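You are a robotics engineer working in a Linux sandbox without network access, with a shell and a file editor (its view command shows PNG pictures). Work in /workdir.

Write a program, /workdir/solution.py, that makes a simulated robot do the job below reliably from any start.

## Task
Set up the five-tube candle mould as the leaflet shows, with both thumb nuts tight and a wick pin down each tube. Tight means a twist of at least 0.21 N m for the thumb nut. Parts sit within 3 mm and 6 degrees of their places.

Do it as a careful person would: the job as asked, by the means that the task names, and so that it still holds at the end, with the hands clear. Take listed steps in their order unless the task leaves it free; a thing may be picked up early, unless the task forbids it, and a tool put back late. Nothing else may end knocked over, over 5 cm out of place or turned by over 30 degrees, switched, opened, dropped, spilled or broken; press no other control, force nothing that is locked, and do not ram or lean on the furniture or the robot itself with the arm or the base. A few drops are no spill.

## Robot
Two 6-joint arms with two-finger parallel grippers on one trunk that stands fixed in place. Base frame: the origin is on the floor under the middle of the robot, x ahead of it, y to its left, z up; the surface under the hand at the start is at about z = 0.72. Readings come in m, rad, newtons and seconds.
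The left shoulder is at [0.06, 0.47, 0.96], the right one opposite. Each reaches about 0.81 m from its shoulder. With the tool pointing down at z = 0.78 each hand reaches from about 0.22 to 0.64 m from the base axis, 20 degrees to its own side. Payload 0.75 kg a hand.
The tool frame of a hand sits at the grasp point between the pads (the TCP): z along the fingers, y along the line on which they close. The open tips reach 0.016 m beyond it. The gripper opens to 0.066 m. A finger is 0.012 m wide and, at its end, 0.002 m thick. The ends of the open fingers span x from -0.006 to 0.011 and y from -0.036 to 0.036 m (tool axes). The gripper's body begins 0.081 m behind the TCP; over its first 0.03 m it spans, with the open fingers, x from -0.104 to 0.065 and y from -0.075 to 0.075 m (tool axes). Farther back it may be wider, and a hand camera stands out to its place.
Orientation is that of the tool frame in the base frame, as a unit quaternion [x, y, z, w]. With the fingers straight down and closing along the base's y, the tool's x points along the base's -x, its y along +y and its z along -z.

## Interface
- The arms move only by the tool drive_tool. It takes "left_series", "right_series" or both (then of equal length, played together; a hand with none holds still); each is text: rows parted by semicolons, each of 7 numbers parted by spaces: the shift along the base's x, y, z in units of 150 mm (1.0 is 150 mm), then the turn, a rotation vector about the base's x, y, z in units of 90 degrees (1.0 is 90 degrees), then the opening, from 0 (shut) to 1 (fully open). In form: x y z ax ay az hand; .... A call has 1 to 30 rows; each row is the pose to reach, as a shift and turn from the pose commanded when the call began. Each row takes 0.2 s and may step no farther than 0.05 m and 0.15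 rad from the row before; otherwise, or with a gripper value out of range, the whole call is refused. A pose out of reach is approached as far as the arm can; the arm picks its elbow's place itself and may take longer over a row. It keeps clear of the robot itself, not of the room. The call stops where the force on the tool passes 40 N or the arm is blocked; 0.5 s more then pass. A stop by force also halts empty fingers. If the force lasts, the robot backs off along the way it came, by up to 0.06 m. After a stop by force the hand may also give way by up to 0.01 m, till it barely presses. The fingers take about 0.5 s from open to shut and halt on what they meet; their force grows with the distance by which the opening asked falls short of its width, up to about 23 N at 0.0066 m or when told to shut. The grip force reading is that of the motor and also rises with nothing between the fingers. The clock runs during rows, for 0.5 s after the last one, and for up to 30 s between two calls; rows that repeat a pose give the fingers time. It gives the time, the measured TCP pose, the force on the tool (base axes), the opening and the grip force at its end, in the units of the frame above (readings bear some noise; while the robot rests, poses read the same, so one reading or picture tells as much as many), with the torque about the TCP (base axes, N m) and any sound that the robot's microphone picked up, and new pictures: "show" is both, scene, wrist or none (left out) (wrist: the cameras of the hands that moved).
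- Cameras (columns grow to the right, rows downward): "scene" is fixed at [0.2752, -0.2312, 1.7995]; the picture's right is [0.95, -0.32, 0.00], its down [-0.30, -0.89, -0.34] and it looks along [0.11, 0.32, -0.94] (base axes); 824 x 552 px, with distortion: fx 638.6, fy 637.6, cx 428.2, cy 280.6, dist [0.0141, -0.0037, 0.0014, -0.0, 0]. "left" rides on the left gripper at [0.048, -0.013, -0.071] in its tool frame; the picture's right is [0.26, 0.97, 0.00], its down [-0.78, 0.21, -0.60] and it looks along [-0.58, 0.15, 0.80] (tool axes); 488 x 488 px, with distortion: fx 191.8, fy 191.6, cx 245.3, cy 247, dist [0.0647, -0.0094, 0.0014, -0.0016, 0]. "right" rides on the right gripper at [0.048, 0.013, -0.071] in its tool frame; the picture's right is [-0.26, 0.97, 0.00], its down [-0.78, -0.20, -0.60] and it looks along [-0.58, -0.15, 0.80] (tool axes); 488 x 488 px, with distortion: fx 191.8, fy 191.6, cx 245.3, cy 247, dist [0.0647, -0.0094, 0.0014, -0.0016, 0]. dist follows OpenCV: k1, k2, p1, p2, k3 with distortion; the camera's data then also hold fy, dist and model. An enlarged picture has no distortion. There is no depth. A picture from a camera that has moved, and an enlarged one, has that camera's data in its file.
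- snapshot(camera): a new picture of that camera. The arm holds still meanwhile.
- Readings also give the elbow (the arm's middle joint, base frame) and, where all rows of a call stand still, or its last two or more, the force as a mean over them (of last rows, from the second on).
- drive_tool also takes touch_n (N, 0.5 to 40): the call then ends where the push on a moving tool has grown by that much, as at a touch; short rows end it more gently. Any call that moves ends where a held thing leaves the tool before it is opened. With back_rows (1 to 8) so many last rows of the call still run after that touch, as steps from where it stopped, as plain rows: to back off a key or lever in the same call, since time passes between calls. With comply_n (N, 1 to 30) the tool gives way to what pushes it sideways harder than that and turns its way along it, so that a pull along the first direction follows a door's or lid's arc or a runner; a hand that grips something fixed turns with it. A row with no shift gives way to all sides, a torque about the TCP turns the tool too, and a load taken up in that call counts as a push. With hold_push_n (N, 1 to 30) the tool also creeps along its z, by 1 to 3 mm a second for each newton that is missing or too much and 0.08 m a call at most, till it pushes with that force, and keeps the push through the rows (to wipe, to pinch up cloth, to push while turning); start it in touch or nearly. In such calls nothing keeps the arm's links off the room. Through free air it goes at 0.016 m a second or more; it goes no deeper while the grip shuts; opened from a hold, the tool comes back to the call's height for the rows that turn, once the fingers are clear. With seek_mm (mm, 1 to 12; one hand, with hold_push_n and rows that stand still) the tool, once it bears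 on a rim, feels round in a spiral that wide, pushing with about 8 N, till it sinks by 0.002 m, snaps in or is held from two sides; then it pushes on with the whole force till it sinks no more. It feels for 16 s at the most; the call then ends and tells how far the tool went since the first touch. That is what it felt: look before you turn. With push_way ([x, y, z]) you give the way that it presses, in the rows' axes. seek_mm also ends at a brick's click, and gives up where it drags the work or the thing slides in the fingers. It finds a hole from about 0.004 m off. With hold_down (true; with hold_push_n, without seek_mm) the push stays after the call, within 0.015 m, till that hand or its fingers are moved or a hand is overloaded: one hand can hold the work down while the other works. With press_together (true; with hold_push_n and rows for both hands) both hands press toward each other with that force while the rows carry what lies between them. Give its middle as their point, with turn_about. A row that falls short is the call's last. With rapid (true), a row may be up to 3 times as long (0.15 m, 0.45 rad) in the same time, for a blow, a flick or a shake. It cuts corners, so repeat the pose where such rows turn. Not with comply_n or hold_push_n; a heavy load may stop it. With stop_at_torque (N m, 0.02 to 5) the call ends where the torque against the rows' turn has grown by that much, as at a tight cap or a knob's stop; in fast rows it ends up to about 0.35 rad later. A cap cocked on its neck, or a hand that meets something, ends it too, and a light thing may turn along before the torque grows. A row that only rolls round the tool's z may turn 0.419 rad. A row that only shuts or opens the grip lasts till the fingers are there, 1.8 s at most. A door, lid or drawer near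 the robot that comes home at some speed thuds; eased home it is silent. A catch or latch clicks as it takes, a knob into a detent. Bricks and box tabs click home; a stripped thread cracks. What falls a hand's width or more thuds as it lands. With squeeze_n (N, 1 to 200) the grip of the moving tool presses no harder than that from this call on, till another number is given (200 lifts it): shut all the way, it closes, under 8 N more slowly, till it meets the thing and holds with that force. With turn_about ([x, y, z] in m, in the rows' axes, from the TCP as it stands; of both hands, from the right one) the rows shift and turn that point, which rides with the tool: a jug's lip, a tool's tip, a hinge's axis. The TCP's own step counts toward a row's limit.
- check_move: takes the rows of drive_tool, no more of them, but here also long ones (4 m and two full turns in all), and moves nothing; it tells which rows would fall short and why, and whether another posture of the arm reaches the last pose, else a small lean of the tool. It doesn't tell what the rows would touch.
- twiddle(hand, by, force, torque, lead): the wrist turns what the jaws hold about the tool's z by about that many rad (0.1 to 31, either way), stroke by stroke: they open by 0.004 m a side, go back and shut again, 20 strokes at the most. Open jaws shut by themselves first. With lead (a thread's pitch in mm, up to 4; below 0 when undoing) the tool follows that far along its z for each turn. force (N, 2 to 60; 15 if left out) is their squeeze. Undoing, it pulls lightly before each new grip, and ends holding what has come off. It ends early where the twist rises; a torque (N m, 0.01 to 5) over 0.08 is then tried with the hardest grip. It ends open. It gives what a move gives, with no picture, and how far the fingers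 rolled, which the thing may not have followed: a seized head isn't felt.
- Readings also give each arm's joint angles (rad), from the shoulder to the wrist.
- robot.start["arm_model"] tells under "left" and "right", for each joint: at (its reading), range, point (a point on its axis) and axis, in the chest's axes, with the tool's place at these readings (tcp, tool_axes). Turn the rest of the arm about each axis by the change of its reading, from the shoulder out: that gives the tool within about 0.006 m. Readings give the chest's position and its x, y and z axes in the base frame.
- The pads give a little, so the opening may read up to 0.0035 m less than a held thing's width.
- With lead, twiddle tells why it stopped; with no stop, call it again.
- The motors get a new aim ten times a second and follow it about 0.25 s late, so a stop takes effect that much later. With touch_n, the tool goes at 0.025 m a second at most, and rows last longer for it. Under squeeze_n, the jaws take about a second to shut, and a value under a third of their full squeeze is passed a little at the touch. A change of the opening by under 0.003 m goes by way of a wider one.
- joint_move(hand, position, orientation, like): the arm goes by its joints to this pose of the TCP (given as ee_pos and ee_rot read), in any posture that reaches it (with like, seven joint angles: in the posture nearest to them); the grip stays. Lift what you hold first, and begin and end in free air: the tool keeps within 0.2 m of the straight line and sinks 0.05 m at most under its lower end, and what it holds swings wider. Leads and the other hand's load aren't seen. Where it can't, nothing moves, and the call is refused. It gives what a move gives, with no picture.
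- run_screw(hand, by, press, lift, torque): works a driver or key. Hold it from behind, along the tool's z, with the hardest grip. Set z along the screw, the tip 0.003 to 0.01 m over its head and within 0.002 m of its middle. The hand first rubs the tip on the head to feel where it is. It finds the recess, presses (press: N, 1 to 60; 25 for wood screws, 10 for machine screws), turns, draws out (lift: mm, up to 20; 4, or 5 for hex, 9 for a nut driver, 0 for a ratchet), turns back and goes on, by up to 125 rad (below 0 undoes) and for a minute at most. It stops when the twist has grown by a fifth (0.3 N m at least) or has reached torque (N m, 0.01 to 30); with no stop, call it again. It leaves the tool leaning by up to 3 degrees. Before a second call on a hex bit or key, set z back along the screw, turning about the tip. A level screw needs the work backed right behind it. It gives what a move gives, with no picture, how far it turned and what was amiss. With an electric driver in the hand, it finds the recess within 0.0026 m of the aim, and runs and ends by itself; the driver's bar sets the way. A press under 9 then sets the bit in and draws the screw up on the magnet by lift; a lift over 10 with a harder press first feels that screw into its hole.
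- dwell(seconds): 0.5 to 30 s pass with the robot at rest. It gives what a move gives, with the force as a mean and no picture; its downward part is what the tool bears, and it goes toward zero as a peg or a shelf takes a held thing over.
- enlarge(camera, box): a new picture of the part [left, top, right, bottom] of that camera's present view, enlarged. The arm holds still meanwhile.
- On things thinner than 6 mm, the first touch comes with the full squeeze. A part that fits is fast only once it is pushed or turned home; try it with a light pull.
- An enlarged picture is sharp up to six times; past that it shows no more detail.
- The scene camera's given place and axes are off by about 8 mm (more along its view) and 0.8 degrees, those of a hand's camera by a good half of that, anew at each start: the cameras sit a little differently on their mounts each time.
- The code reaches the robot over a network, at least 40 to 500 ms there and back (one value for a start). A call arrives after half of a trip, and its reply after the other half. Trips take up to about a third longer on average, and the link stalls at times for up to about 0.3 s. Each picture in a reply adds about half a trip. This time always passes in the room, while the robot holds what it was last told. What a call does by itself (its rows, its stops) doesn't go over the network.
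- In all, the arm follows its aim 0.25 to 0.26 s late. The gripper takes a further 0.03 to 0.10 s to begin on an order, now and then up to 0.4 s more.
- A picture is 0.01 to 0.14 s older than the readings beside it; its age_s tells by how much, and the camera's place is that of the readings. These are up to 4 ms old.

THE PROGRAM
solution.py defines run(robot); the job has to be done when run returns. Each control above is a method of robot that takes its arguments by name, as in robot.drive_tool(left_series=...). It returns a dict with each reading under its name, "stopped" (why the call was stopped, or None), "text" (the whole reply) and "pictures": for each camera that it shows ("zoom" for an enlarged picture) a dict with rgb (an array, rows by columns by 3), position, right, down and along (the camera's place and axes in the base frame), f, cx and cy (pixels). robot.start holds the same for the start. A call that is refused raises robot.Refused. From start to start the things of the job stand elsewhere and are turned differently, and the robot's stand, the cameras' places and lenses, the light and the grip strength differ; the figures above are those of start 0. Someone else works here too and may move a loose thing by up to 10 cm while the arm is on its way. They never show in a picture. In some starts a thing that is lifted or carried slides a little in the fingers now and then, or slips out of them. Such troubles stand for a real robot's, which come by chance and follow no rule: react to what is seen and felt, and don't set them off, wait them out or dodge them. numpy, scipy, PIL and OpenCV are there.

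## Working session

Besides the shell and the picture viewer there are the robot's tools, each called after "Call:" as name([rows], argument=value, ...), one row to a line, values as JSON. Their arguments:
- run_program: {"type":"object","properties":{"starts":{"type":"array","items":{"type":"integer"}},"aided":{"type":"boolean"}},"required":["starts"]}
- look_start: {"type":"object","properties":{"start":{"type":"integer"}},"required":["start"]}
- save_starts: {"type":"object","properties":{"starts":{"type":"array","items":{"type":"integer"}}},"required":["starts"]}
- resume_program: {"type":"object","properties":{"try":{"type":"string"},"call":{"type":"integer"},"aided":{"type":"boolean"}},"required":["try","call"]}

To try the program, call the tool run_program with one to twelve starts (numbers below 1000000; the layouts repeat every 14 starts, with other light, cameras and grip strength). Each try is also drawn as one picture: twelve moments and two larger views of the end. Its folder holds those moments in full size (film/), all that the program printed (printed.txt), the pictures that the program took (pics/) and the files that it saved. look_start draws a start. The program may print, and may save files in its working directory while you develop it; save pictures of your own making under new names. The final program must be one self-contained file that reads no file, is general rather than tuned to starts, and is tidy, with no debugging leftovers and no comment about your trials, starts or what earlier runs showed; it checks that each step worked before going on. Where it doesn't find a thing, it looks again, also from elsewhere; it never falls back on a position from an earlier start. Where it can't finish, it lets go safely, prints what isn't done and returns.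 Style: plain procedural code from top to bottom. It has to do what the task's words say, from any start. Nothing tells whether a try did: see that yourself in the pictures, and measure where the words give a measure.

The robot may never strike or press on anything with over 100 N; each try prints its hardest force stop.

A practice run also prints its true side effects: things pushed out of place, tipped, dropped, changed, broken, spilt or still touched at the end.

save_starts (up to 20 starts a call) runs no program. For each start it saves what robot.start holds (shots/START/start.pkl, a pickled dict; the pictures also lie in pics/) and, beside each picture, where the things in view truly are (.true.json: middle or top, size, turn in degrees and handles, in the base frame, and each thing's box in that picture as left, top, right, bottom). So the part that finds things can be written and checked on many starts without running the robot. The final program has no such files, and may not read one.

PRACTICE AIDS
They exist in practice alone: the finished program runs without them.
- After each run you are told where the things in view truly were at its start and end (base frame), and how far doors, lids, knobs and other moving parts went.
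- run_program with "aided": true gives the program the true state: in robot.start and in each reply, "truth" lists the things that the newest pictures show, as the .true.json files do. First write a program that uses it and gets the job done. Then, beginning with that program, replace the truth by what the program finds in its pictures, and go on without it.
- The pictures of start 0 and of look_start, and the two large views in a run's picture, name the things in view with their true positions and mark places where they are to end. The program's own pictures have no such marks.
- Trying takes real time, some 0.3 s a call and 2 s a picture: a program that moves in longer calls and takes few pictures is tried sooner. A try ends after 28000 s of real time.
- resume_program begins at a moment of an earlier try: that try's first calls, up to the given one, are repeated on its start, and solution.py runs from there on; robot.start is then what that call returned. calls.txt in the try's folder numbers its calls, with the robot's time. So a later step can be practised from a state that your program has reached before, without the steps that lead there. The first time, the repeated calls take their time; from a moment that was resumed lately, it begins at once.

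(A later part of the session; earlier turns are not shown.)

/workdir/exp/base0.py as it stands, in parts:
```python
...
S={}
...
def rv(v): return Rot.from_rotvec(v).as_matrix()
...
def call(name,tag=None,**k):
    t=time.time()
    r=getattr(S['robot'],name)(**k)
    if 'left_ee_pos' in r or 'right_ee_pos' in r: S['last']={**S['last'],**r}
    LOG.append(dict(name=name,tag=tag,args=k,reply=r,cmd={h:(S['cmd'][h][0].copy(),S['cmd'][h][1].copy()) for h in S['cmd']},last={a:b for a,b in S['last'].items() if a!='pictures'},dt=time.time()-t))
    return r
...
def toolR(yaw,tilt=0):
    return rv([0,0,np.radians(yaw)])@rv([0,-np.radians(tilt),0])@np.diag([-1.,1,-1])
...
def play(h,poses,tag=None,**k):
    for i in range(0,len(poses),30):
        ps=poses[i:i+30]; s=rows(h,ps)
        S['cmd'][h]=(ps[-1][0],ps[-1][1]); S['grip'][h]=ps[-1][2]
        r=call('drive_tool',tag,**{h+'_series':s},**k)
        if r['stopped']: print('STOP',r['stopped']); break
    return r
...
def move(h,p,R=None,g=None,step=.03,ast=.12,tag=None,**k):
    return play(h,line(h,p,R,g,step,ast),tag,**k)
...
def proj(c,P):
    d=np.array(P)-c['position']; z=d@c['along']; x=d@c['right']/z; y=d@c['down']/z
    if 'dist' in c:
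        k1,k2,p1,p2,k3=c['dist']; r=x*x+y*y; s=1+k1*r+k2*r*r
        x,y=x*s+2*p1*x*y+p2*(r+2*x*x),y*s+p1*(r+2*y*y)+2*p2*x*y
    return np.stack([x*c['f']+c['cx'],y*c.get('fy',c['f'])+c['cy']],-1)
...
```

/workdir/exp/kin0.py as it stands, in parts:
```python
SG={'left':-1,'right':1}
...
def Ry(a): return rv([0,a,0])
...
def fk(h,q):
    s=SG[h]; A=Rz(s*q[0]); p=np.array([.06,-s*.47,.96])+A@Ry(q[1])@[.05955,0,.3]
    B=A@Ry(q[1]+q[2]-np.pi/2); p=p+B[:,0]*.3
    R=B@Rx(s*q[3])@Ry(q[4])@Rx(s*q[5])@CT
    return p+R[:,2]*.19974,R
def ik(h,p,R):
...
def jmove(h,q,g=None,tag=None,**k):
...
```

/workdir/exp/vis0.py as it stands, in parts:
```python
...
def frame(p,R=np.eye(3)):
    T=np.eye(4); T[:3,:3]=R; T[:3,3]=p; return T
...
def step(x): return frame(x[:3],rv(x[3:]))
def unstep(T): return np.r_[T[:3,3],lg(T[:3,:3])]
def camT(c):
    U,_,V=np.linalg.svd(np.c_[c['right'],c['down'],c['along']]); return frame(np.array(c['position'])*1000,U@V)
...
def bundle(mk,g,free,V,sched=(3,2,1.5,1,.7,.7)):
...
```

View /workdir/v/a.jpg

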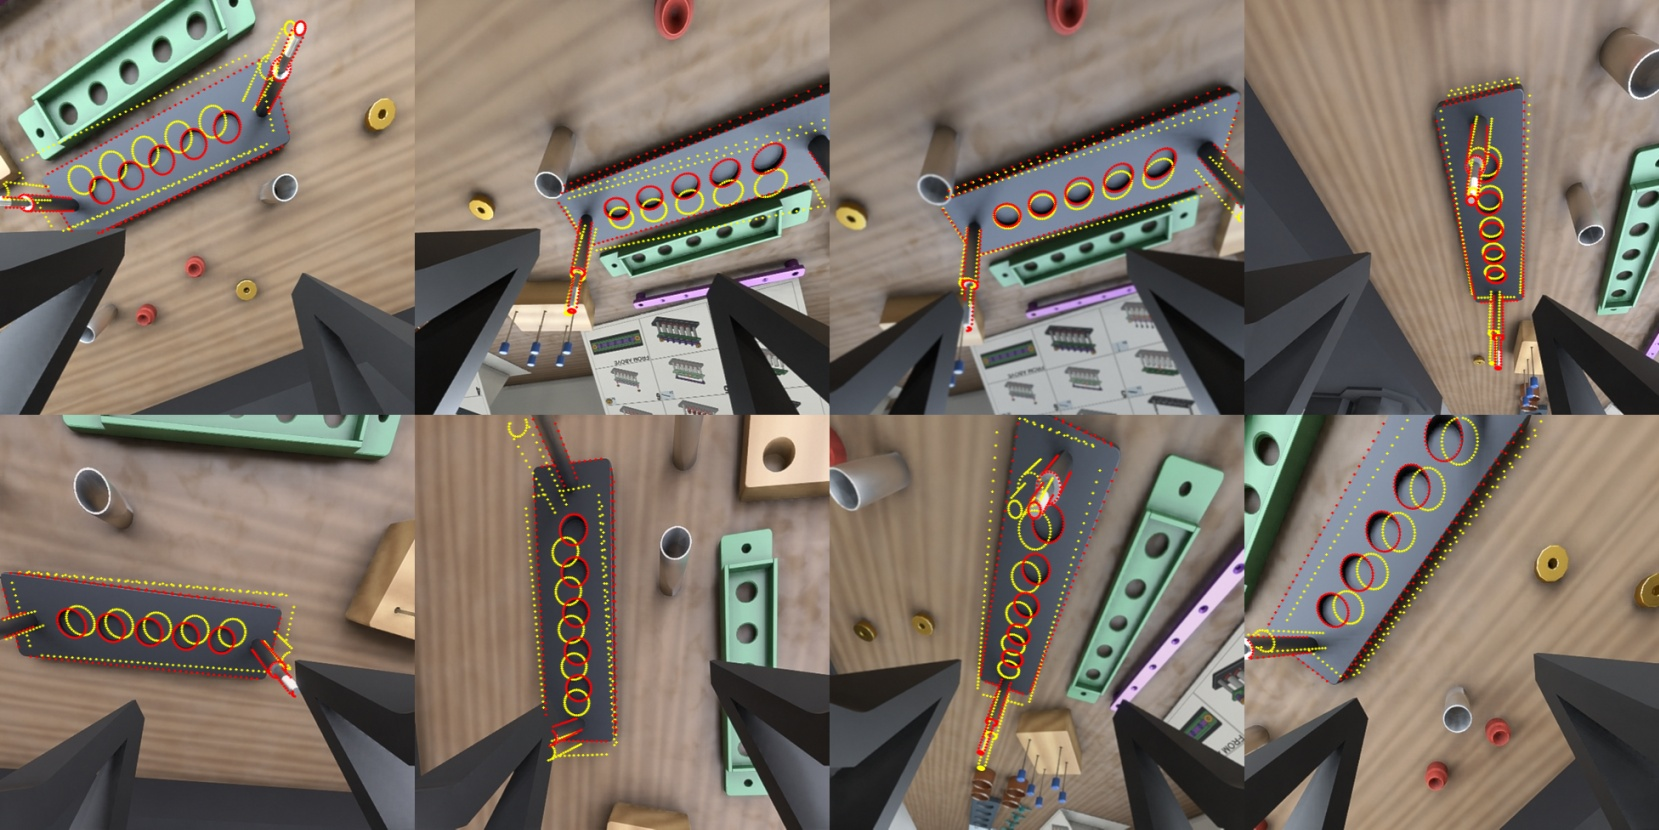

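```bash
cd /workdir; export OMP_NUM_THREADS=1 OPENBLAS_NUM_THREADS=1; cat > tools/g3.py <<'E'
for f in('base0','kin0','vis0'): exec(open(f'exp/{f}.py').read())
g=dict(pitch=40,h=14,he=13.8,rs=14.2,px=120,zs=100,rp=7,zt=148,rtip=3,w=40,rt=3.9)
V=pickle.load(open('v/V.pkl','rb'))
g=bundle(mk_base,g,list(g),V,(2,1.5,1,.7,.5))
for v in V:
    c=v['cs'][0]; c.pop('im',0); Ht=v['B']@inv(v['T'])@inv(camT(c))@v['Hd']; v['e']=unstep(inv(v['Hd'])@Ht)
pickle.dump(V,open('v/V2.pkl','wb'))
for v in V[:32]:
    R=v['Hd'][:3,:3]; print(v['q'].round(2),'tool',v['e'][:3].round(1),np.degrees(v['e'][3:]).round(1),'world',(R@v['e'][:3]).round(1),np.degrees(R@v['e'][3:]).round(1))
E
time python3 tools/g3.py
```

```text
{'pitch': (40.08, 0.01), 'h': (15.58, 0.17), 'he': (16.57, 0.18), 'rs': (14.43, 0.0), 'px': (120.26, 0.02), 'zs': (101.64, 0.18), 'rp': (7.35, 0.0), 'zt': (147.01, 0.18), 'rtip': (2.99, 0.01), 'w': (39.52, 0.01), 'rt': (3.76, 3.16)} 0.5166987602957253
[ 0.99  0.38  1.29 -0.09  1.25 -2.8 ] tool [-1.8 -1.9 -0.6] [3.6 0.6 3.1] world [-0.3  2.6  0.2] [ 3.  -3.  -2.2]
[ 0.84  0.43  1.29 -0.04  1.43 -2.04] tool [-0.3 -1.  -0.8] [2.3 3.3 2.5] world [-0.5  0.9  0.8] [ 3.2 -2.5 -2.5]
[ 0.97  0.79  0.76 -0.21  1.52 -2.01] tool [-3.1  0.9 -2.2] [2.2 3.5 2. ] world [-3.3 -1.5  1.5] [ 3.1 -2.9 -1.6]
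[ 0.68  0.42  1.29  0.13  1.47 -1.52] tool [-1.1  0.6 -0.1] [0.8 4.3 2.3] world [-0.1 -1.2  0.2] [ 3.7 -2.  -2.6]
[ 0.47  0.59  0.96  0.26  1.58 -1.39] tool [-2.2  0.5  2.5] [0.5 4.3 1.8] world [-0.4 -2.8 -1.9] [ 4.  -1.3 -2. ]
[ 0.6   0.32  1.45  0.4   1.31 -1.35] tool [-0.4 -1.3  3.2] [0.5 4.3 2.9] world [-1.8 -1.1 -2.7] [ 3.8 -1.8 -3. ]
[ 0.4   0.19  1.7   0.49  1.   -1.09] tool [-1.8 -2.5  4.1] [-0.1  3.6  4. ] world [-1.4 -4.2 -2.6] [ 3.9 -1.  -3.5]
[ 0.59  0.24  1.58  0.28  1.06 -0.79] tool [-2.7 -0.6  2.2] [-1.5  3.3  3.8] world [ 0.4 -3.3 -1.1] [ 3.9 -1.6 -3.1]
[ 0.47  0.57  1.04  0.23  1.32 -0.76] tool [-3.8 -0.   3.6] [-1.8  3.5  2.8] world [ 1.6 -4.4 -2.3] [ 4.1 -1.2 -2.2]
[ 0.56  0.56  1.22  0.24  1.08 -0.62] tool [-6.4  4.2  6.6] [-0.1  3.8  3.2] world [ 7.4 -5.7 -4.1] [ 3.9  0.5 -3.1]
[ 0.92  0.6   1.   -0.03  1.34  0.21] tool [-4.7 -0.7  0.4] [-3.7 -0.   2.8] world [ 3.1 -3.6  0.6] [ 3.2 -2.8 -2. ]
[ 0.75  0.08  1.85 -0.15  0.83  0.38] tool [-7.1 -1.8 -0.2] [-2.6 -0.4  4.6] world [ 5.1 -4.4  2.9] [ 3.5 -2.2 -3.2]
[ 1.02  0.3   1.57 -0.16  0.95  0.47] tool [-6.6 -1.9  0. ] [-2.8 -0.6  4.1] world [ 3.9 -5.2  2.3] [ 2.9 -2.9 -2.9]
[ 0.76  0.23  1.58 -0.22  1.08  0.71] tool [ 0.9 -2.1 -1.3] [-2.7 -3.9  3.8] world [-1.5 -1.9  0.9] [ 3.3 -4.4 -2.8]
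[0.65 0.46 1.16 0.23 1.45 1.86] tool [-6.6 -1.4  1.9] [ 0.1 -4.   2.4] world [ 3.3  5.2 -3.4] [ 3.6 -2.  -2.4]
[0.59 0.35 1.33 0.03 1.33 2.88] tool [-2.8 -3.4  0.7] [ 3.4 -1.6  2.9] world [ 0.7  4.3 -1. ] [ 3.8 -1.7 -2.4]
[ 1.1   0.75  0.83 -0.12  1.33 -2.76] tool [ 3.8 -3.2  1.6] [-2.   1.   2.1] world [ 0.9  5.1 -0.7] [-0.3 -1.7 -2.6]
[ 0.94  0.58  1.02 -0.09  1.44 -2.73] tool [ 3.1 -2.6  1.5] [-2.   1.1  2.4] world [ 1.6  3.9 -1.2] [-0.8 -1.9 -2.6]
[ 1.07  0.57  1.04 -0.32  1.36 -2.18] tool [ 2.5 -3.5 -0.3] [-1.1  2.   2.3] world [1.8 3.8 0.9] [ 0.  -2.1 -2.4]
[ 1.23  0.79  0.86 -0.47  1.29 -2.03] tool [ 1.8 -4.8 -1. ] [-0.7  2.3  2.1] world [0.2 5.  1.6] [ 0.8 -2.3 -2.1]
[ 0.96  0.73  0.89  0.16  1.23 -0.42] tool [1.3 1.8 3.6] [2.  1.1 2. ] world [-1.9  0.4 -3.8] [-1.4 -1.  -2.5]
[ 0.9   0.62  0.97  0.11  1.37 -0.38] tool [2.1 2.  3.6] [2.2 0.7 2.2] world [-2.4 -0.6 -3.9] [-1.3 -1.4 -2.5]
[ 1.04  0.42  1.36  0.06  0.96 -0.08] tool [2.1 2.7 3. ] [1.7 0.1 1.4] world [-2.9  0.6 -3.6] [-0.6 -0.9 -2. ]
[ 0.97  0.54  1.22 -0.27  0.94  0.58] tool [2.4 4.8 0. ] [ 1.7 -0.9  1.4] world [-4.2  3.3 -1.1] [-0.3 -1.2 -2. ]
[ 1.14  0.88  0.61 -0.3   1.54  1.2 ] tool [2.8 2.2 0.1] [ 0.5 -1.8  2.6] world [-2.5  2.4 -1. ] [ 0.2 -1.9 -2.6]
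[ 1.09  0.91  0.6  -0.25  1.55  1.24] tool [3.7 2.7 0.6] [ 0.7 -2.   2.6] world [-3.   3.2 -1.6] [-0.3 -2.  -2.7]
[0.66 0.86 0.59 0.52 1.65 1.75] tool [ 2.2 -1.1  6.9] [-0.5 -2.1  2.9] world [-3.8  3.9 -4.9] [-2.4 -0.3 -2.7]
[0.65 0.33 1.48 0.52 1.05 1.99] tool [ 1.7 -3.1  5.5] [-0.8 -1.6  1.6] world [-3.3  4.2 -3.8] [-1.6  0.1 -1.7]
[0.78 0.32 1.42 0.25 1.14 2.33] tool [ 3.  -1.8  4.2] [-1.4 -1.3  1.7] world [-1.6  4.4 -3. ] [-1.4 -0.7 -2.1]
[0.83 0.61 0.96 0.08 1.41 2.62] tool [ 3.5 -2.3  2.9] [-2.1 -0.8  2.3] world [-1.3  4.4 -2.2] [-1.2 -1.4 -2.6]
[1.05 0.1  1.78 0.14 0.76 2.83] tool [ 1.7 -2.4  5.2] [-1.3 -0.   0.9] world [-1.1  4.5 -3.7] [-0.2 -0.7 -1.4]
[0.83 0.88 0.5  0.09 1.41 2.84] tool [ 2.4 -2.6  2.2] [-2.2 -0.3  2.4] world [-1.   3.9 -1.3] [-0.8 -1.  -3. ]
real	0m6.421s
user	0m5.845s
sys	0m0.447s
```

```bash
cd /workdir; export OMP_NUM_THREADS=1 OPENBLAS_NUM_THREADS=1; cat > tools/g4.py <<'E'
for f in('base0','kin0','vis0'): exec(open(f'exp/{f}.py').read())
from scipy.optimize import least_squares
V=pickle.load(open('v/V2.pkl','rb'))
def FK(h,q): p,R=fk(h,q); return frame(p*1000,R)
def U(h,q):
    s=SG[h]; a=(Ry(q[1])@[.05955,0,.3])[2]; b=(Ry(q[1]+q[2]-np.pi/2)[:,0]*.3)[2]; p,R=fk(h,q)
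    return 9.81*(.8*.7*a+.75*(a+.55*b)+.75*((p+R@[-.02,0,-.11])[2]-.96))
def grav(h,q): return np.array([(U(h,q+e*1e-4)-U(h,q))/1e-4 for e in np.eye(6)])
for mode in (0,1):
  for run in ('004_start6','004_start9','004_start3'):
    for h in SG:
        W=[v for v in V if v['run']==run and v['h']==h]
        for v in W: v['g']=grav(h,v['q'])
        def res(x,raw=False):
            o=[]
            for v in W:
                T=FK(h,v['q']+x[:6]+x[18:24]*v['g']); T[:3,3]+=x[6:9]; T[:3,:3]=rv(x[9:12])@T[:3,:3]; T=T@step(x[12:18])
                e=unstep(inv(T)@FK(h,v['q'])@step(v['e'])); o.append(e*[1,1,1,57.3,57.3,57.3] if raw else e*[1,1,1,200,200,200])
            if raw: return np.array(o)
            return np.r_[np.ravel(o),x/np.r_[[.05]*6,[30]*3,.002,.002,.01,[3]*3,[.006]*3,[.02 if mode else 1e-6]*6]*.3]
        x=least_squares(res,np.zeros(24),loss='soft_l1',f_scale=.5,x_scale='jac').x
        print(run,h,'dq',np.degrees(x[:6]).round(1),'sh',x[6:9].round(1),'cam',x[12:15].round(1),np.degrees(x[15:18]).round(1),'k',(x[18:]*1000).round(1),'res',np.median(abs(res(x,1)),0).round(2))
print(res(x,1).round(1))
E
time python3 tools/g4.py
```

```text
004_start6 left dq [ 1.6  0.5 -0.5 -3.9  0.8 -0.3] sh [ 3.4  0.2 -0.6] cam [-4.1 -0.7 -2. ] [0.  0.1 0. ] k [ 0. -0. -0. -0.  0. -0.] res [0.17 0.25 0.28 0.03 0.06 0.04]
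004_start6 right dq [ 0.5 -0.1 -0.1 -2.2  0.   2.8] sh [-2.9  3.2 -4. ] cam [ 2.5 -0.2  0.3] [0.  0.2 0. ] k [ 0. -0. -0.  0. -0.  0.] res [0.38 0.17 0.27 0.06 0.08 0.04]
004_start9 left dq [ 0.4  0.1  0.  -1.1 -0.4 -1.5] sh [-0.8  0.6  1. ] cam [ 3.5 -1.9  1.5] [-0.1 -0.2  0. ] k [-0. -0.  0. -0.  0. -0.] res [0.27 0.41 0.33 0.06 0.05 0.07]
004_start9 right dq [ 0.5  0.3  0.1 -2.5  0.8 -1.8] sh [1.3 2.8 0.1] cam [ 6.  -1.4 -9.5] [ 0.3 -0.4 -0. ] k [-0.  0.  0. -0.  0. -0.] res [0.27 0.28 0.45 0.07 0.07 0.04]
004_start3 left dq [-1.1 -0.2  0.1  2.7 -0.4  2.5] sh [-3.5  0.5  0.3] cam [ 3.8 -2.2 -7.4] [-0.3 -0.2 -0. ] k [-0. -0. -0. -0.  0. -0.] res [0.28 0.2  0.31 0.05 0.05 0.02]
004_start3 right dq [-0.4 -0.1  0.8  1.6  0.4 -0.1] sh [ 4.8 -2.6  1.4] cam [-1.9  2.   1.3] [-0.1 -0.1 -0. ] k [-0. -0.  0. -0.  0. -0.] res [0.43 0.22 0.21 0.07 0.12 0.05]
004_start6 left dq [ 1.6  0.3 -0.8 -3.9  0.8 -0.3] sh [ 3.6 -0.  -0.6] cam [-4.2 -0.7 -1.9] [0.  0.1 0. ] k [ 0.  -0.2 -1.8 -2.9  0.8 -2.5] res [0.18 0.23 0.33 0.02 0.05 0.03]
004_start6 right dq [ 0.5 -0.2  0.  -2.2  0.   2.8] sh [-2.8  3.2 -4.4] cam [ 2.5 -0.2  0.2] [0.  0.2 0. ] k [ 0.  -0.1  0.8  1.  -2.1  0.4] res [0.33 0.16 0.29 0.07 0.08 0.04]
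004_start9 left dq [ 0.4 -0.4  1.6 -1.2 -0.4 -1.5] sh [-0.6 -0.2 -0.8] cam [ 3.6 -1.9  1. ] [-0.1 -0.2  0. ] k [ 0.  -0.7  7.7 -2.4 -6.2 -0.9] res [0.16 0.37 0.27 0.06 0.05 0.05]
004_start9 right dq [ 0.5  0.5  0.8 -2.5  0.7 -1.8] sh [1.2 2.8 1.6] cam [ 6.  -1.4 -8.9] [ 0.3 -0.4 -0. ] k [-0.   0.4  3.4 -4.  -4.5 -2.2] res [0.28 0.29 0.34 0.07 0.06 0.03]
004_start3 left dq [-1.1 -0.5 -0.2  2.7 -0.4  2.5] sh [-3.5  0.2 -0.7] cam [ 3.8 -2.2 -7.8] [-0.3 -0.2 -0. ] k [-0.  -0.3 -1.9 -0.2  4.9 -2.4] res [0.24 0.13 0.29 0.04 0.05 0.02]
004_start3 right dq [-0.4 -0.3  1.   1.6  0.4 -0.1] sh [ 4.9 -2.4  1.1] cam [-1.9  2.   1.2] [-0.1 -0.1 -0. ] k [ 0.  -0.2  0.9 -0.7 -0.6 -6.1] res [0.44 0.22 0.21 0.07 0.14 0.05]
[[ 0.7  0.2 -0.1  0.1 -0.1  0. ]
 [-0.1  0.3  0.2  0.1  0.1  0. ]
 [ 0.1 -0.1 -0.7 -0.1 -0.   0. ]
 [-1.4  0.   0.1  0.1  0.2  0.1]
 [-1.2 -0.   1.  -0.   0.3  0.1]
 [-0.   0.4 -0.2  0.1 -0.  -0. ]
 [ 0.9 -1.1 -0.6 -0.3 -0.2  0. ]
 [ 0.1  0.1  0.1  0.  -0.   0.1]
 [-0.4  0.1  0.2  0.   0.   0. ]
 [ 0.1  0.   0.   0.   0.   0. ]
 [ 0.4  0.3  0.1  0.1 -0.2  0. ]
 [-1.6 -0.3  0.4 -0.1  0.2 -0.2]
 [-0.  -0.9 -0.5 -0.2  0.  -0.1]
 [-1.1 -0.4  0.2 -0.1  0.2 -0.1]
 [ 1.1  0.7 -0.4  0.2 -0.2 -0. ]
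 [ 0.5 -0.1  0.2 -0.  -0.2 -0. ]]
real	0m11.958s
user	0m11.645s
sys	0m0.154s
```

```bash
cd /workdir
cat > exp/e3.py <<'E'
def main(robot):
    t0=time.time()
    for h in SG:
        p,R=np.array([.25,-SG[h]*.25,1.02]),toolR(SG[h]*45)
        call('joint_move','sync',hand=h,position=list(p),orientation=list(Rot.from_matrix(R).as_quat())); S['cmd'][h]=(p,R)
        move(h,[.06,-SG[h]*.2,1.0],toolR(SG[h]*90))
    r=call('snapshot','scene',camera='scene')
    b=np.array([t for t in r['truth'] if t['name']=='mould base'][0]['centre']); b[2]=.74
    c=r['pictures']['scene']; G=proj(c,np.array([[x,y,.74] for x in np.arange(.22,.78,.02) for y in np.arange(-.45,.56,.02)]))
    for u in (0,257,514):
        for v in (0,172,345):
            if ((G[:,0]>u+20)&(G[:,0]<u+290)&(G[:,1]>v+15)&(G[:,1]<v+192)).any(): call('enlarge','tile',camera='scene',box=[u,v,u+310,v+207])
    rng=np.random.default_rng(int(b[0]*1000))
    for h in SG:
        home=S['cmd'][h]
        qs=[]
        while len(qs)<6:
            R=toolR(rng.uniform(-180,180),rng.uniform(-35,30)); p=np.r_[b[:2]+rng.uniform(-.25,.25,2),rng.uniform(.92,1.0)]
            q=ik(h,p,R)
            if q is None or p[0]>.56 or p[0]<.2 or q[1]>1.1 or q[2]<.5: continue
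            d=R.T@(b-p)-[.048,0,-.071]; d/=np.linalg.norm(d)
            if d[2]>.9 and -.4<d[0]<.0: qs.append(q)
        qs.sort(key=lambda q:q[5])
        move(h,[.28,-SG[h]*.2,1.0],toolR(SG[h]*45))
        for i,q in enumerate(qs):
            jmove(h,q,g=[1,.4,.7,1,.2,1][i],tag='go'); call('dwell',seconds=.5)
            call('enlarge','w'+h,camera=h,box=[84,0,404,320])
            if i in(0,1,4): call('enlarge','tips',camera=h,box=[160,140,330,310])
            for k in range(3):
                dq=rng.choice([-1,1],6)*np.array([.012,.04,.03,.02,.015,.02]); n=[2,4,8][k]
                play(h,[(*fk(h,q+dq*(j+1)/n),S['grip'][h]) for j in range(n)],'lag%d'%n); q=q+dq
            if i==2:
                for k in range(3): call('dwell','creep',seconds=1.5)
        move(h,[.28,-SG[h]*.2,1.0],toolR(SG[h]*45))
        move(h,*home)
    print(t0%1000,time.time()-t0)
E
cat exp/base0.py exp/kin0.py exp/e3.py > solution.py
```

```text
(no output)
```

Call:
run_program(starts=[14,15,16,18,19,21,22,24,25,26,27], aided=true)

```text
start 14: the program ran to its end; ended at 158 s after 103 calls; force stops 0; side effects: none; picture: runs/005_start14/film.png
truly, at the start (base frame, m): mould base middle [0.51, 0.097, 0.794], turned -89.0 degrees; tip seal middle [0.51, 0.387, 0.735], turned 94.0 degrees; mould tube middle [0.714, 0.343, 0.76], turned -38.0 degrees; wick pin middle [0.524, -0.13, 0.785], turned -73.0 degrees; tip seal middle [0.25, 0.338, 0.735], turned 48.0 degrees; mould tube middle [0.699, 0.148, 0.76], turned 11.0 degrees; wick pin middle [0.539, -0.178, 0.785], turned -73.0 degrees; tip seal middle [0.521, 0.505, 0.735], turned -43.0 degrees; mould tube middle [0.383, 0.104, 0.76], turned 86.0 degrees; wick pin middle [0.554, -0.226,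 0.785], turned -73.0 degrees; tip seal middle [0.696, 0.512, 0.735], turned 121.0 degrees; mould tube middle [0.421, 0.162, 0.76], turned -114.0 degrees; wick pin middle [0.579, -0.139, 0.785], turned -73.0 degrees; tip seal middle [0.315, 0.288, 0.735], turned -57.0 degrees; mould tube middle [0.392, 0.255, 0.76], turned 150.0 degrees; wick pin middle [0.594, -0.187, 0.785], turned -73.0 degrees
truly, at the end (base frame, m): mould base middle [0.51, 0.097, 0.794], turned -89.0 degrees; tip seal middle [0.51, 0.387, 0.735], turned 94.0 degrees; mould tube middle [0.714, 0.343, 0.76], turned -38.0 degrees; wick pin middle [0.524, -0.13, 0.785], turned -73.0 degrees; tip seal middle [0.25, 0.338, 0.735], turned 48.0 degrees; mould tube middle [0.699, 0.148, 0.76], turned 11.0 degrees; wick pin middle [0.539, -0.178, 0.785], turned -73.0 degrees; tip seal middle [0.521, 0.505, 0.735], turned -43.0 degrees; mould tube middle [0.383, 0.104, 0.76], turned 86.0 degrees; wick pin middle [0.554, -0.226, 0.785], turned -73.0 degrees; tip seal middle [0.696, 0.512, 0.735], turned 121.0 degrees; mould tube middle [0.421, 0.162, 0.76], turned -114.0 degrees; wick pin middle [0.579, -0.139, 0.785], turned -73.0 degrees; tip seal middle [0.315, 0.288, 0.735], turned -57.0 degrees; mould tube middle [0.392, 0.255, 0.76], turned 150.0 degrees; wick pin middle [0.594, -0.187, 0.785], turned -73.0 degrees
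322.206196308136 103.14640498161316

start 15: the program ran to its end; ended at 162 s after 103 calls; force stops 0; side effects: none; picture: runs/005_start15/film.png
truly, at the start (base frame, m): mould base middle [0.341, 0.014, 0.794], turned -98.0 degrees; tip seal middle [0.43, 0.258, 0.735], turned -178.0 degrees; mould tube middle [0.392, 0.485, 0.76], turned -25.0 degrees; wick pin middle [0.442, -0.114, 0.785], turned -79.0 degrees; tip seal middle [0.464, 0.339, 0.735], turned 92.0 degrees; mould tube middle [0.467, 0.075, 0.76], turned -100.0 degrees; wick pin middle [0.452, -0.163, 0.785], turned -79.0 degrees; tip seal middle [0.666, 0.383, 0.735], turned -15.0 degrees; mould tube middle [0.285, 0.289, 0.76], turned 0.0 degrees; wick pin middle [0.461, -0.213, 0.785], turned -79.0 degrees; tip seal middle [0.246, 0.15, 0.735], turned 163.0 degrees; mould tube middle [0.498, 0.475, 0.76], turned 56.0 degrees; wick pin middle [0.496, -0.13, 0.785], turned -79.0 degrees; tip seal middle [0.459, 0.198, 0.735], turned -1.0 degrees; mould tube middle [0.366, 0.375, 0.76], turned 149.0 degrees; wick pin middle [0.505, -0.179, 0.785], turned -79.0 degrees
truly, at the end (base frame, m): mould base middle [0.341, 0.014, 0.794], turned -98.0 degrees; tip seal middle [0.43, 0.258, 0.735], turned -178.0 degrees; mould tube middle [0.392, 0.485, 0.76], turned -25.0 degrees; wick pin middle [0.442, -0.114, 0.785], turned -79.0 degrees; tip seal middle [0.464, 0.339, 0.735], turned 92.0 degrees; mould tube middle [0.467, 0.075, 0.76], turned -100.0 degrees; wick pin middle [0.452, -0.163, 0.785], turned -79.0 degrees; tip seal middle [0.666, 0.383, 0.735], turned -15.0 degrees; mould tube middle [0.285, 0.289, 0.76], turned 0.0 degrees; wick pin middle [0.461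, -0.213, 0.785], turned -79.0 degrees; tip seal middle [0.246, 0.15, 0.735], turned 163.0 degrees; mould tube middle [0.498, 0.475, 0.76], turned 56.0 degrees; wick pin middle [0.496, -0.13, 0.785], turned -79.0 degrees; tip seal middle [0.459, 0.198, 0.735], turned -1.0 degrees; mould tube middle [0.366, 0.375, 0.76], turned 149.0 degrees; wick pin middle [0.505, -0.179, 0.785], turned -79.0 degrees
296.8009629249573 113.10682129859924

start 16: the program ran to its end; ended at 148 s after 102 calls; force stops 0; side effects: none; picture: runs/005_start16/film.png
truly, at the start (base frame, m): mould base middle [0.278, 0.247, 0.794], turned -65.0 degrees; tip seal middle [0.295, 0.446, 0.735], turned 103.0 degrees; mould tube middle [0.239, 0.44, 0.76], turned 149.0 degrees; wick pin middle [0.548, -0.108, 0.785], turned -103.0 degrees; tip seal middle [0.457, 0.431, 0.735], turned -123.0 degrees; mould tube middle [0.421, 0.177, 0.76], turned 15.0 degrees; wick pin middle [0.537, -0.157, 0.785], turned -103.0 degrees; tip seal middle [0.367, 0.006, 0.735], turned -11.0 degrees; mould tube middle [0.721, 0.376, 0.76], turned 177.0 degrees; wick pin middle [0.526, -0.206, 0.785], turned -103.0 degrees; tip seal middle [0.626, 0.15, 0.735], turned -8.0 degrees; mould tube middle [0.425, 0.367, 0.76], turned 27.0 degrees; wick pin middle [0.591, -0.144, 0.785], turned -103.0 degrees; tip seal middle [0.488, 0.525, 0.735], turned -126.0 degrees; mould tube middle [0.41, 0.307, 0.76], turned 13.0 degrees; wick pin middle [0.58, -0.193, 0.785], turned -103.0 degrees
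truly, at the end (base frame, m): mould base middle [0.278, 0.247, 0.794], turned -65.0 degrees; tip seal middle [0.295, 0.446, 0.735], turned 103.0 degrees; mould tube middle [0.239, 0.44, 0.76], turned 149.0 degrees; wick pin middle [0.548, -0.108, 0.785], turned -103.0 degrees; tip seal middle [0.457, 0.431, 0.735], turned -123.0 degrees; mould tube middle [0.421, 0.177, 0.76], turned 15.0 degrees; wick pin middle [0.537, -0.157, 0.785], turned -103.0 degrees; tip seal middle [0.367, 0.006, 0.735], turned -11.0 degrees; mould tube middle [0.721, 0.376, 0.76], turned 177.0 degrees; wick pin middle [0.526, -0.206, 0.785], turned -103.0 degrees; tip seal middle [0.626, 0.15, 0.735], turned -8.0 degrees; mould tube middle [0.425, 0.367, 0.76], turned 27.0 degrees; wick pin middle [0.591, -0.144, 0.785], turned -103.0 degrees; tip seal middle [0.488, 0.525, 0.735], turned -126.0 degrees; mould tube middle [0.41, 0.307, 0.76], turned 13.0 degrees; wick pin middle [0.58, -0.193, 0.785], turned -103.0 degrees
319.57806968688965 100.06233644485474

start 18: the program ran to its end; ended at 133 s after 103 calls; force stops 0; side effects: none; picture: runs/005_start18/film.png
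truly, at the start (base frame, m): mould base middle [0.342, 0.101, 0.794], turned 120.0 degrees; tip seal middle [0.679, 0.368, 0.735], turned 83.0 degrees; mould tube middle [0.375, 0.284, 0.76], turned -39.0 degrees; wick pin middle [0.468, -0.195, 0.785], turned -75.0 degrees; tip seal middle [0.429, 0.451, 0.735], turned 73.0 degrees; mould tube middle [0.482, 0.241, 0.76], turned -53.0 degrees; wick pin middle [0.481, -0.243, 0.785], turned -75.0 degrees; tip seal middle [0.362, 0.356, 0.735], turned -170.0 degrees; mould tube middle [0.534, 0.426, 0.76], turned -101.0 degrees; wick pin middle [0.495, -0.291, 0.785], turned -75.0 degrees; tip seal middle [0.285, 0.385, 0.735], turned 118.0 degrees; mould tube middle [0.447, 0.321, 0.76], turned 92.0 degrees; wick pin middle [0.523, -0.206, 0.785], turned -75.0 degrees; tip seal middle [0.414, 0.393, 0.735], turned 56.0 degrees; mould tube middle [0.473, 0.39, 0.76], turned -159.0 degrees; wick pin middle [0.536, -0.254, 0.785], turned -75.0 degrees
truly, at the end (base frame, m): mould base middle [0.342, 0.101, 0.794], turned 120.0 degrees; tip seal middle [0.679, 0.368, 0.735], turned 83.0 degrees; mould tube middle [0.375, 0.284, 0.76], turned -39.0 degrees; wick pin middle [0.468, -0.195, 0.785], turned -75.0 degrees; tip seal middle [0.429, 0.451, 0.735], turned 73.0 degrees; mould tube middle [0.482, 0.241, 0.76], turned -53.0 degrees; wick pin middle [0.481, -0.243, 0.785], turned -75.0 degrees; tip seal middle [0.362, 0.356, 0.735], turned -170.0 degrees; mould tube middle [0.534, 0.426, 0.76], turned -101.0 degrees; wick pin middle [0.495, -0.291, 0.785], turned -75.0 degrees; tip seal middle [0.285, 0.385, 0.735], turned 118.0 degrees; mould tube middle [0.447, 0.321, 0.76], turned 92.0 degrees; wick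 pin middle [0.523, -0.206, 0.785], turned -75.0 degrees; tip seal middle [0.414, 0.393, 0.735], turned 56.0 degrees; mould tube middle [0.473, 0.39, 0.76], turned -159.0 degrees; wick pin middle [0.536, -0.254, 0.785], turned -75.0 degrees
346.4562177658081 90.03935122489929

start 19: the program ran to its end; ended at 133 s after 103 calls; force stops 0; side effects: none; picture: runs/005_start19/film.png
truly, at the start (base frame, m): mould base middle [0.335, -0.095, 0.794], turned -69.0 degrees; tip seal middle [0.43, 0.35, 0.735], turned -95.0 degrees; mould tube middle [0.494, 0.143, 0.76], turned 75.0 degrees; wick pin middle [0.512, -0.127, 0.785], turned -90.0 degrees; tip seal middle [0.409, 0.114, 0.735], turned -33.0 degrees; mould tube middle [0.453, 0.207, 0.76], turned 156.0 degrees; wick pin middle [0.512, -0.177, 0.785], turned -90.0 degrees; tip seal middle [0.614, 0.48, 0.735], turned 118.0 degrees; mould tube middle [0.474, 0.027, 0.76], turned -13.0 degrees; wick pin middle [0.512, -0.227, 0.785], turned -90.0 degrees; tip seal middle [0.477, 0.082, 0.735], turned 144.0 degrees; mould tube middle [0.398, 0.521, 0.76], turned 117.0 degrees; wick pin middle [0.562, -0.152, 0.785], turned -90.0 degrees; tip seal middle [0.461, 0.468, 0.735], turned -132.0 degrees; mould tube middle [0.523, 0.293, 0.76], turned 158.0 degrees; wick pin middle [0.562, -0.202, 0.785], turned -90.0 degrees
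truly, at the end (base frame, m): mould base middle [0.335, -0.095, 0.794], turned -69.0 degrees; tip seal middle [0.43, 0.35, 0.735], turned -95.0 degrees; mould tube middle [0.494, 0.143, 0.76], turned 75.0 degrees; wick pin middle [0.512, -0.127, 0.785], turned -90.0 degrees; tip seal middle [0.409, 0.114, 0.735], turned -33.0 degrees; mould tube middle [0.453, 0.207, 0.76], turned 156.0 degrees; wick pin middle [0.512, -0.177, 0.785], turned -90.0 degrees; tip seal middle [0.614, 0.48, 0.735], turned 118.0 degrees; mould tube middle [0.474, 0.027, 0.76], turned -13.0 degrees; wick pin middle [0.512, -0.227, 0.785], turned -90.0 degrees; tip seal middle [0.477, 0.082, 0.735], turned 144.0 degrees; mould tube middle [0.398, 0.521, 0.76], turned 117.0 degrees; wick pin middle [0.562, -0.152, 0.785], turned -90.0 degrees; tip seal middle [0.461, 0.468, 0.735], turned -132.0 degrees; mould tube middle [0.523, 0.293, 0.76], turned 158.0 degrees; wick pin middle [0.562, -0.202, 0.785], turned -90.0 degrees
350.6722023487091 86.22226214408875

start 21: the program ran to its end; ended at 147 s after 102 calls; force stops 0; side effects: none; picture: runs/005_start21/film.png
truly, at the start (base frame, m): mould base middle [0.333, -0.079, 0.794], turned -60.0 degrees; tip seal middle [0.307, 0.254, 0.735], turned 48.0 degrees; mould tube middle [0.606, 0.334, 0.76], turned -163.0 degrees; wick pin middle [0.499, -0.218, 0.785], turned -97.0 degrees; tip seal middle [0.265, 0.337, 0.735], turned -6.0 degrees; mould tube middle [0.423, 0.114, 0.76], turned -15.0 degrees; wick pin middle [0.493, -0.268, 0.785], turned -97.0 degrees; tip seal middle [0.341, 0.109, 0.735], turned 95.0 degrees; mould tube middle [0.554, 0.386, 0.76], turned 88.0 degrees; wick pin middle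 [0.487, -0.318, 0.785], turned -97.0 degrees; tip seal middle [0.467, 0.294, 0.735], turned -28.0 degrees; mould tube middle [0.454, 0.188, 0.76], turned -174.0 degrees; wick pin middle [0.546, -0.25, 0.785], turned -97.0 degrees; tip seal middle [0.238, 0.142, 0.735], turned 179.0 degrees; mould tube middle [0.391, 0.23, 0.76], turned -125.0 degrees; wick pin middle [0.539, -0.299, 0.785], turned -97.0 degrees
truly, at the end (base frame, m): mould base middle [0.333, -0.079, 0.794], turned -60.0 degrees; tip seal middle [0.307, 0.254, 0.735], turned 48.0 degrees; mould tube middle [0.606, 0.334, 0.76], turned -163.0 degrees; wick pin middle [0.499, -0.218, 0.785], turned -97.0 degrees; tip seal middle [0.265, 0.337, 0.735], turned -6.0 degrees; mould tube middle [0.423, 0.114, 0.76], turned -15.0 degrees; wick pin middle [0.493, -0.268, 0.785], turned -97.0 degrees; tip seal middle [0.341, 0.109, 0.735], turned 95.0 degrees; mould tube middle [0.554, 0.386, 0.76], turned 88.0 degrees; wick pin middle [0.487, -0.318, 0.785], turned -97.0 degrees; tip seal middle [0.467, 0.294, 0.735], turned -28.0 degrees; mould tube middle [0.454, 0.188, 0.76], turned -174.0 degrees; wick pin middle [0.546, -0.25, 0.785], turned -97.0 degrees; tip seal middle [0.238, 0.142, 0.735], turned 179.0 degrees; mould tube middle [0.391, 0.23, 0.76], turned -125.0 degrees; wick pin middle [0.539, -0.299, 0.785], turned -97.0 degrees
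296.2748167514801 105.3718523979187

start 22: the program ran to its end; ended at 172 s after 103 calls; force stops 0; side effects: none; picture: runs/005_start22/film.png
truly, at the start (base frame, m): mould base middle [0.451, 0.001, 0.794], turned -87.0 degrees; tip seal middle [0.584, 0.373, 0.735], turned -39.0 degrees; mould tube middle [0.282, 0.3, 0.76], turned -22.0 degrees; wick pin middle [0.586, -0.22, 0.785], turned -99.0 degrees; tip seal middle [0.406, 0.3, 0.735], turned 180.0 degrees; mould tube middle [0.737, 0.284, 0.76], turned 24.0 degrees; wick pin middle [0.578, -0.27, 0.785], turned -99.0 degrees; tip seal middle [0.32, 0.238, 0.735], turned 17.0 degrees; mould tube middle [0.364, -0.039, 0.76], turned 37.0 degrees; wick pin middle [0.571, -0.319, 0.785], turned -99.0 degrees; tip seal middle [0.254, 0.042, 0.735], turned -154.0 degrees; mould tube middle [0.45, 0.205, 0.76], turned 146.0 degrees; wick pin middle [0.632, -0.253, 0.785], turned -99.0 degrees; tip seal middle [0.442, 0.401, 0.735], turned -91.0 degrees; mould tube middle [0.505, 0.196, 0.76], turned 168.0 degrees; wick pin middle [0.624, -0.302, 0.785], turned -99.0 degrees
truly, at the end (base frame, m): mould base middle [0.451, 0.001, 0.794], turned -87.0 degrees; tip seal middle [0.584, 0.373, 0.735], turned -39.0 degrees; mould tube middle [0.282, 0.3, 0.76], turned -22.0 degrees; wick pin middle [0.586, -0.22, 0.785], turned -99.0 degrees; tip seal middle [0.406, 0.3, 0.735], turned 180.0 degrees; mould tube middle [0.737, 0.284, 0.76], turned 24.0 degrees; wick pin middle [0.578, -0.27, 0.785], turned -99.0 degrees; tip seal middle [0.32, 0.238, 0.735], turned 17.0 degrees; mould tube middle [0.364, -0.039, 0.76], turned 37.0 degrees; wick pin middle [0.571, -0.319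, 0.785], turned -99.0 degrees; tip seal middle [0.254, 0.042, 0.735], turned -154.0 degrees; mould tube middle [0.45, 0.205, 0.76], turned 146.0 degrees; wick pin middle [0.632, -0.253, 0.785], turned -99.0 degrees; tip seal middle [0.442, 0.401, 0.735], turned -91.0 degrees; mould tube middle [0.505, 0.196, 0.76], turned 168.0 degrees; wick pin middle [0.624, -0.302, 0.785], turned -99.0 degrees
345.8966522216797 102.89339804649353

start 24: the program ran to its end; ended at 161 s after 102 calls; force stops 0; side effects: none; picture: runs/005_start24/film.png
truly, at the start (base frame, m): mould base middle [0.387, 0.06, 0.794], turned -104.0 degrees; tip seal middle [0.248, 0.239, 0.735], turned -176.0 degrees; mould tube middle [0.475, 0.472, 0.76], turned -102.0 degrees; wick pin middle [0.517, -0.122, 0.785], turned -96.0 degrees; tip seal middle [0.395, 0.283, 0.735], turned -102.0 degrees; mould tube middle [0.603, 0.484, 0.76], turned 137.0 degrees; wick pin middle [0.512, -0.172, 0.785], turned -96.0 degrees; tip seal middle [0.455, 0.247, 0.735], turned 67.0 degrees; mould tube middle [0.74, 0.332, 0.76], turned -45.0 degrees; wick pin middle [0.507, -0.222, 0.785], turned -96.0 degrees; tip seal middle [0.401, 0.409, 0.735], turned -165.0 degrees; mould tube middle [0.542, 0.349, 0.764], turned 67.0 degrees; wick pin middle [0.564, -0.152, 0.785], turned -96.0 degrees; tip seal middle [0.739, 0.265, 0.735], turned -89.0 degrees; mould tube middle [0.331, 0.351, 0.76], turned 41.0 degrees; wick pin middle [0.559, -0.202, 0.785], turned -96.0 degrees
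truly, at the end (base frame, m): mould base middle [0.387, 0.06, 0.794], turned -104.0 degrees; tip seal middle [0.248, 0.239, 0.735], turned -176.0 degrees; mould tube middle [0.475, 0.472, 0.76], turned -102.0 degrees; wick pin middle [0.517, -0.122, 0.785], turned -96.0 degrees; tip seal middle [0.395, 0.283, 0.735], turned -102.0 degrees; mould tube middle [0.603, 0.484, 0.76], turned 137.0 degrees; wick pin middle [0.512, -0.172, 0.785], turned -96.0 degrees; tip seal middle [0.455, 0.247, 0.735], turned 67.0 degrees; mould tube middle [0.74, 0.332, 0.76], turned -45.0 degrees; wick pin middle [0.507, -0.222, 0.785], turned -96.0 degrees; tip seal middle [0.401, 0.409, 0.735], turned -165.0 degrees; mould tube middle [0.542, 0.349, 0.764], turned 67.0 degrees; wick pin middle [0.564, -0.152, 0.785], turned -96.0 degrees; tip seal middle [0.739, 0.265, 0.735], turned -89.0 degrees; mould tube middle [0.331, 0.351, 0.76], turned 41.0 degrees; wick pin middle [0.559, -0.202, 0.785], turned -96.0 degrees
317.43167638778687 104.64519309997559

start 25: the program ran to its end; ended at 147 s after 104 calls; force stops 0; side effects: none; picture: runs/005_start25/film.png
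truly, at the start (base frame, m): mould base middle [0.438, -0.04, 0.794], turned -90.0 degrees; tip seal middle [0.543, 0.091, 0.735], turned -77.0 degrees; mould tube middle [0.463, 0.189, 0.76], turned 35.0 degrees; wick pin middle [0.439, -0.287, 0.785], turned -82.0 degrees; tip seal middle [0.62, 0.352, 0.735], turned 9.0 degrees; mould tube middle [0.311, 0.206, 0.76], turned 31.0 degrees; wick pin middle [0.446, -0.337, 0.785], turned -82.0 degrees; tip seal middle [0.373, 0.179, 0.735], turned 158.0 degrees; mould tube middle [0.36, 0.287, 0.76], turned -132.0 degrees; wick pin middle [0.454, -0.386, 0.785], turned -82.0 degrees; tip seal middle [0.629, 0.05, 0.735], turned 102.0 degrees; mould tube middle [0.448, 0.273, 0.76], turned -92.0 degrees; wick pin middle [0.492, -0.305, 0.785], turned -82.0 degrees; tip seal middle [0.68, 0.243, 0.735], turned 16.0 degrees; mould tube middle [0.549, 0.02, 0.76], turned -161.0 degrees; wick pin middle [0.499, -0.354, 0.785], turned -82.0 degrees
truly, at the end (base frame, m): mould base middle [0.438, -0.04, 0.794], turned -90.0 degrees; tip seal middle [0.543, 0.091, 0.735], turned -77.0 degrees; mould tube middle [0.463, 0.189, 0.76], turned 35.0 degrees; wick pin middle [0.439, -0.287, 0.785], turned -82.0 degrees; tip seal middle [0.62, 0.352, 0.735], turned 9.0 degrees; mould tube middle [0.311, 0.206, 0.76], turned 31.0 degrees; wick pin middle [0.446, -0.337, 0.785], turned -82.0 degrees; tip seal middle [0.373, 0.179, 0.735], turned 158.0 degrees; mould tube middle [0.36, 0.287, 0.76], turned -132.0 degrees; wick pin middle [0.454, -0.386, 0.785], turned -82.0 degrees; tip seal middle [0.629, 0.05, 0.735], turned 102.0 degrees; mould tube middle [0.448, 0.273, 0.76], turned -92.0 degrees; wick pin middle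 [0.492, -0.305, 0.785], turned -82.0 degrees; tip seal middle [0.68, 0.243, 0.735], turned 16.0 degrees; mould tube middle [0.549, 0.02, 0.76], turned -161.0 degrees; wick pin middle [0.499, -0.354, 0.785], turned -82.0 degrees
294.1763536930084 106.70646262168884

start 26: the program ran to its end; ended at 136 s after 103 calls; force stops 0; side effects: none; picture: runs/005_start26/film.png
truly, at the start (base frame, m): mould base middle [0.46, 0.059, 0.794], turned -91.0 degrees; tip seal middle [0.439, 0.496, 0.735], turned 3.0 degrees; mould tube middle [0.27, 0.109, 0.76], turned -166.0 degrees; wick pin middle [0.517, -0.19, 0.785], turned -66.0 degrees; tip seal middle [0.338, 0.138, 0.735], turned -5.0 degrees; mould tube middle [0.441, 0.344, 0.76], turned -107.0 degrees; wick pin middle [0.538, -0.235, 0.785], turned -66.0 degrees; tip seal middle [0.345, 0.213, 0.735], turned -52.0 degrees; mould tube middle [0.296, -0.011, 0.76], turned -3.0 degrees; wick pin middle [0.558, -0.281, 0.785], turned -66.0 degrees; tip seal middle [0.544, 0.5, 0.735], turned 165.0 degrees; mould tube middle [0.357, 0.374, 0.76], turned 97.0 degrees; wick pin middle [0.573, -0.192, 0.785], turned -66.0 degrees; tip seal middle [0.439, 0.416, 0.735], turned -99.0 degrees; mould tube middle [0.289, 0.057, 0.76], turned -62.0 degrees; wick pin middle [0.593, -0.238, 0.785], turned -66.0 degrees
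truly, at the end (base frame, m): mould base middle [0.46, 0.059, 0.794], turned -91.0 degrees; tip seal middle [0.439, 0.496, 0.735], turned 3.0 degrees; mould tube middle [0.27, 0.109, 0.76], turned -166.0 degrees; wick pin middle [0.517, -0.19, 0.785], turned -66.0 degrees; tip seal middle [0.338, 0.138, 0.735], turned -5.0 degrees; mould tube middle [0.441, 0.344, 0.76], turned -107.0 degrees; wick pin middle [0.538, -0.235, 0.785], turned -66.0 degrees; tip seal middle [0.345, 0.213, 0.735], turned -52.0 degrees; mould tube middle [0.296, -0.011, 0.76], turned -3.0 degrees; wick pin middle [0.558, -0.281, 0.785], turned -66.0 degrees; tip seal middle [0.544, 0.5, 0.735], turned 165.0 degrees; mould tube middle [0.357, 0.374, 0.76], turned 97.0 degrees; wick pin middle [0.573, -0.192, 0.785], turned -66.0 degrees; tip seal middle [0.439, 0.416, 0.735], turned -99.0 degrees; mould tube middle [0.289, 0.057, 0.76], turned -62.0 degrees; wick pin middle [0.593, -0.238, 0.785], turned -66.0 degrees
294.8558990955353 100.1513729095459

start 27: the program ran to its end; ended at 141 s after 103 calls; force stops 0; side effects: none; picture: runs/005_start27/film.png
truly, at the start (base frame, m): mould base middle [0.44, 0.106, 0.794], turned -97.0 degrees; tip seal middle [0.661, 0.431, 0.735], turned -25.0 degrees; mould tube middle [0.268, 0.359, 0.76], turned -126.0 degrees; wick pin middle [0.531, -0.133, 0.785], turned -72.0 degrees; tip seal middle [0.352, 0.26, 0.735], turned 103.0 degrees; mould tube middle [0.297, 0.265, 0.76], turned 147.0 degrees; wick pin middle [0.547, -0.181, 0.785], turned -72.0 degrees; tip seal middle [0.29, 0.072, 0.735], turned 123.0 degrees; mould tube middle [0.482, 0.413, 0.76], turned 100.0 degrees; wick pin middle [0.562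, -0.229, 0.785], turned -72.0 degrees; tip seal middle [0.239, 0.31, 0.735], turned 78.0 degrees; mould tube middle [0.434, 0.353, 0.76], turned 175.0 degrees; wick pin middle [0.587, -0.142, 0.785], turned -72.0 degrees; tip seal middle [0.455, 0.523, 0.735], turned 161.0 degrees; mould tube middle [0.739, 0.46, 0.76], turned -75.0 degrees; wick pin middle [0.602, -0.19, 0.785], turned -72.0 degrees
truly, at the end (base frame, m): mould base middle [0.44, 0.106, 0.794], turned -97.0 degrees; tip seal middle [0.661, 0.431, 0.735], turned -25.0 degrees; mould tube middle [0.268, 0.359, 0.76], turned -126.0 degrees; wick pin middle [0.531, -0.133, 0.785], turned -72.0 degrees; tip seal middle [0.352, 0.26, 0.735], turned 103.0 degrees; mould tube middle [0.297, 0.265, 0.76], turned 147.0 degrees; wick pin middle [0.547, -0.181, 0.785], turned -72.0 degrees; tip seal middle [0.29, 0.072, 0.735], turned 123.0 degrees; mould tube middle [0.482, 0.413, 0.76], turned 100.0 degrees; wick pin middle [0.562, -0.229, 0.785], turned -72.0 degrees; tip seal middle [0.239, 0.31, 0.735], turned 78.0 degrees; mould tube middle [0.434, 0.353, 0.76], turned 175.0 degrees; wick pin middle [0.587, -0.142, 0.785], turned -72.0 degrees; tip seal middle [0.455, 0.523, 0.735], turned 161.0 degrees; mould tube middle [0.739, 0.46, 0.76], turned -75.0 degrees; wick pin middle [0.602, -0.19, 0.785], turned -72.0 degrees
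319.66063499450684 97.83226871490479
```

```bash
cd /workdir; ls runs; df -h . | tail -1; du -sh runs
```

```text
002_start0
003_start0
004_start3
004_start6
004_start9
005_start14
005_start15
005_start16
005_start18
005_start19
005_start21
005_start22
005_start24
005_start25
005_start26
005_start27
/dev/vda        252G  2.3G   79G   3% /
777M	runs
```

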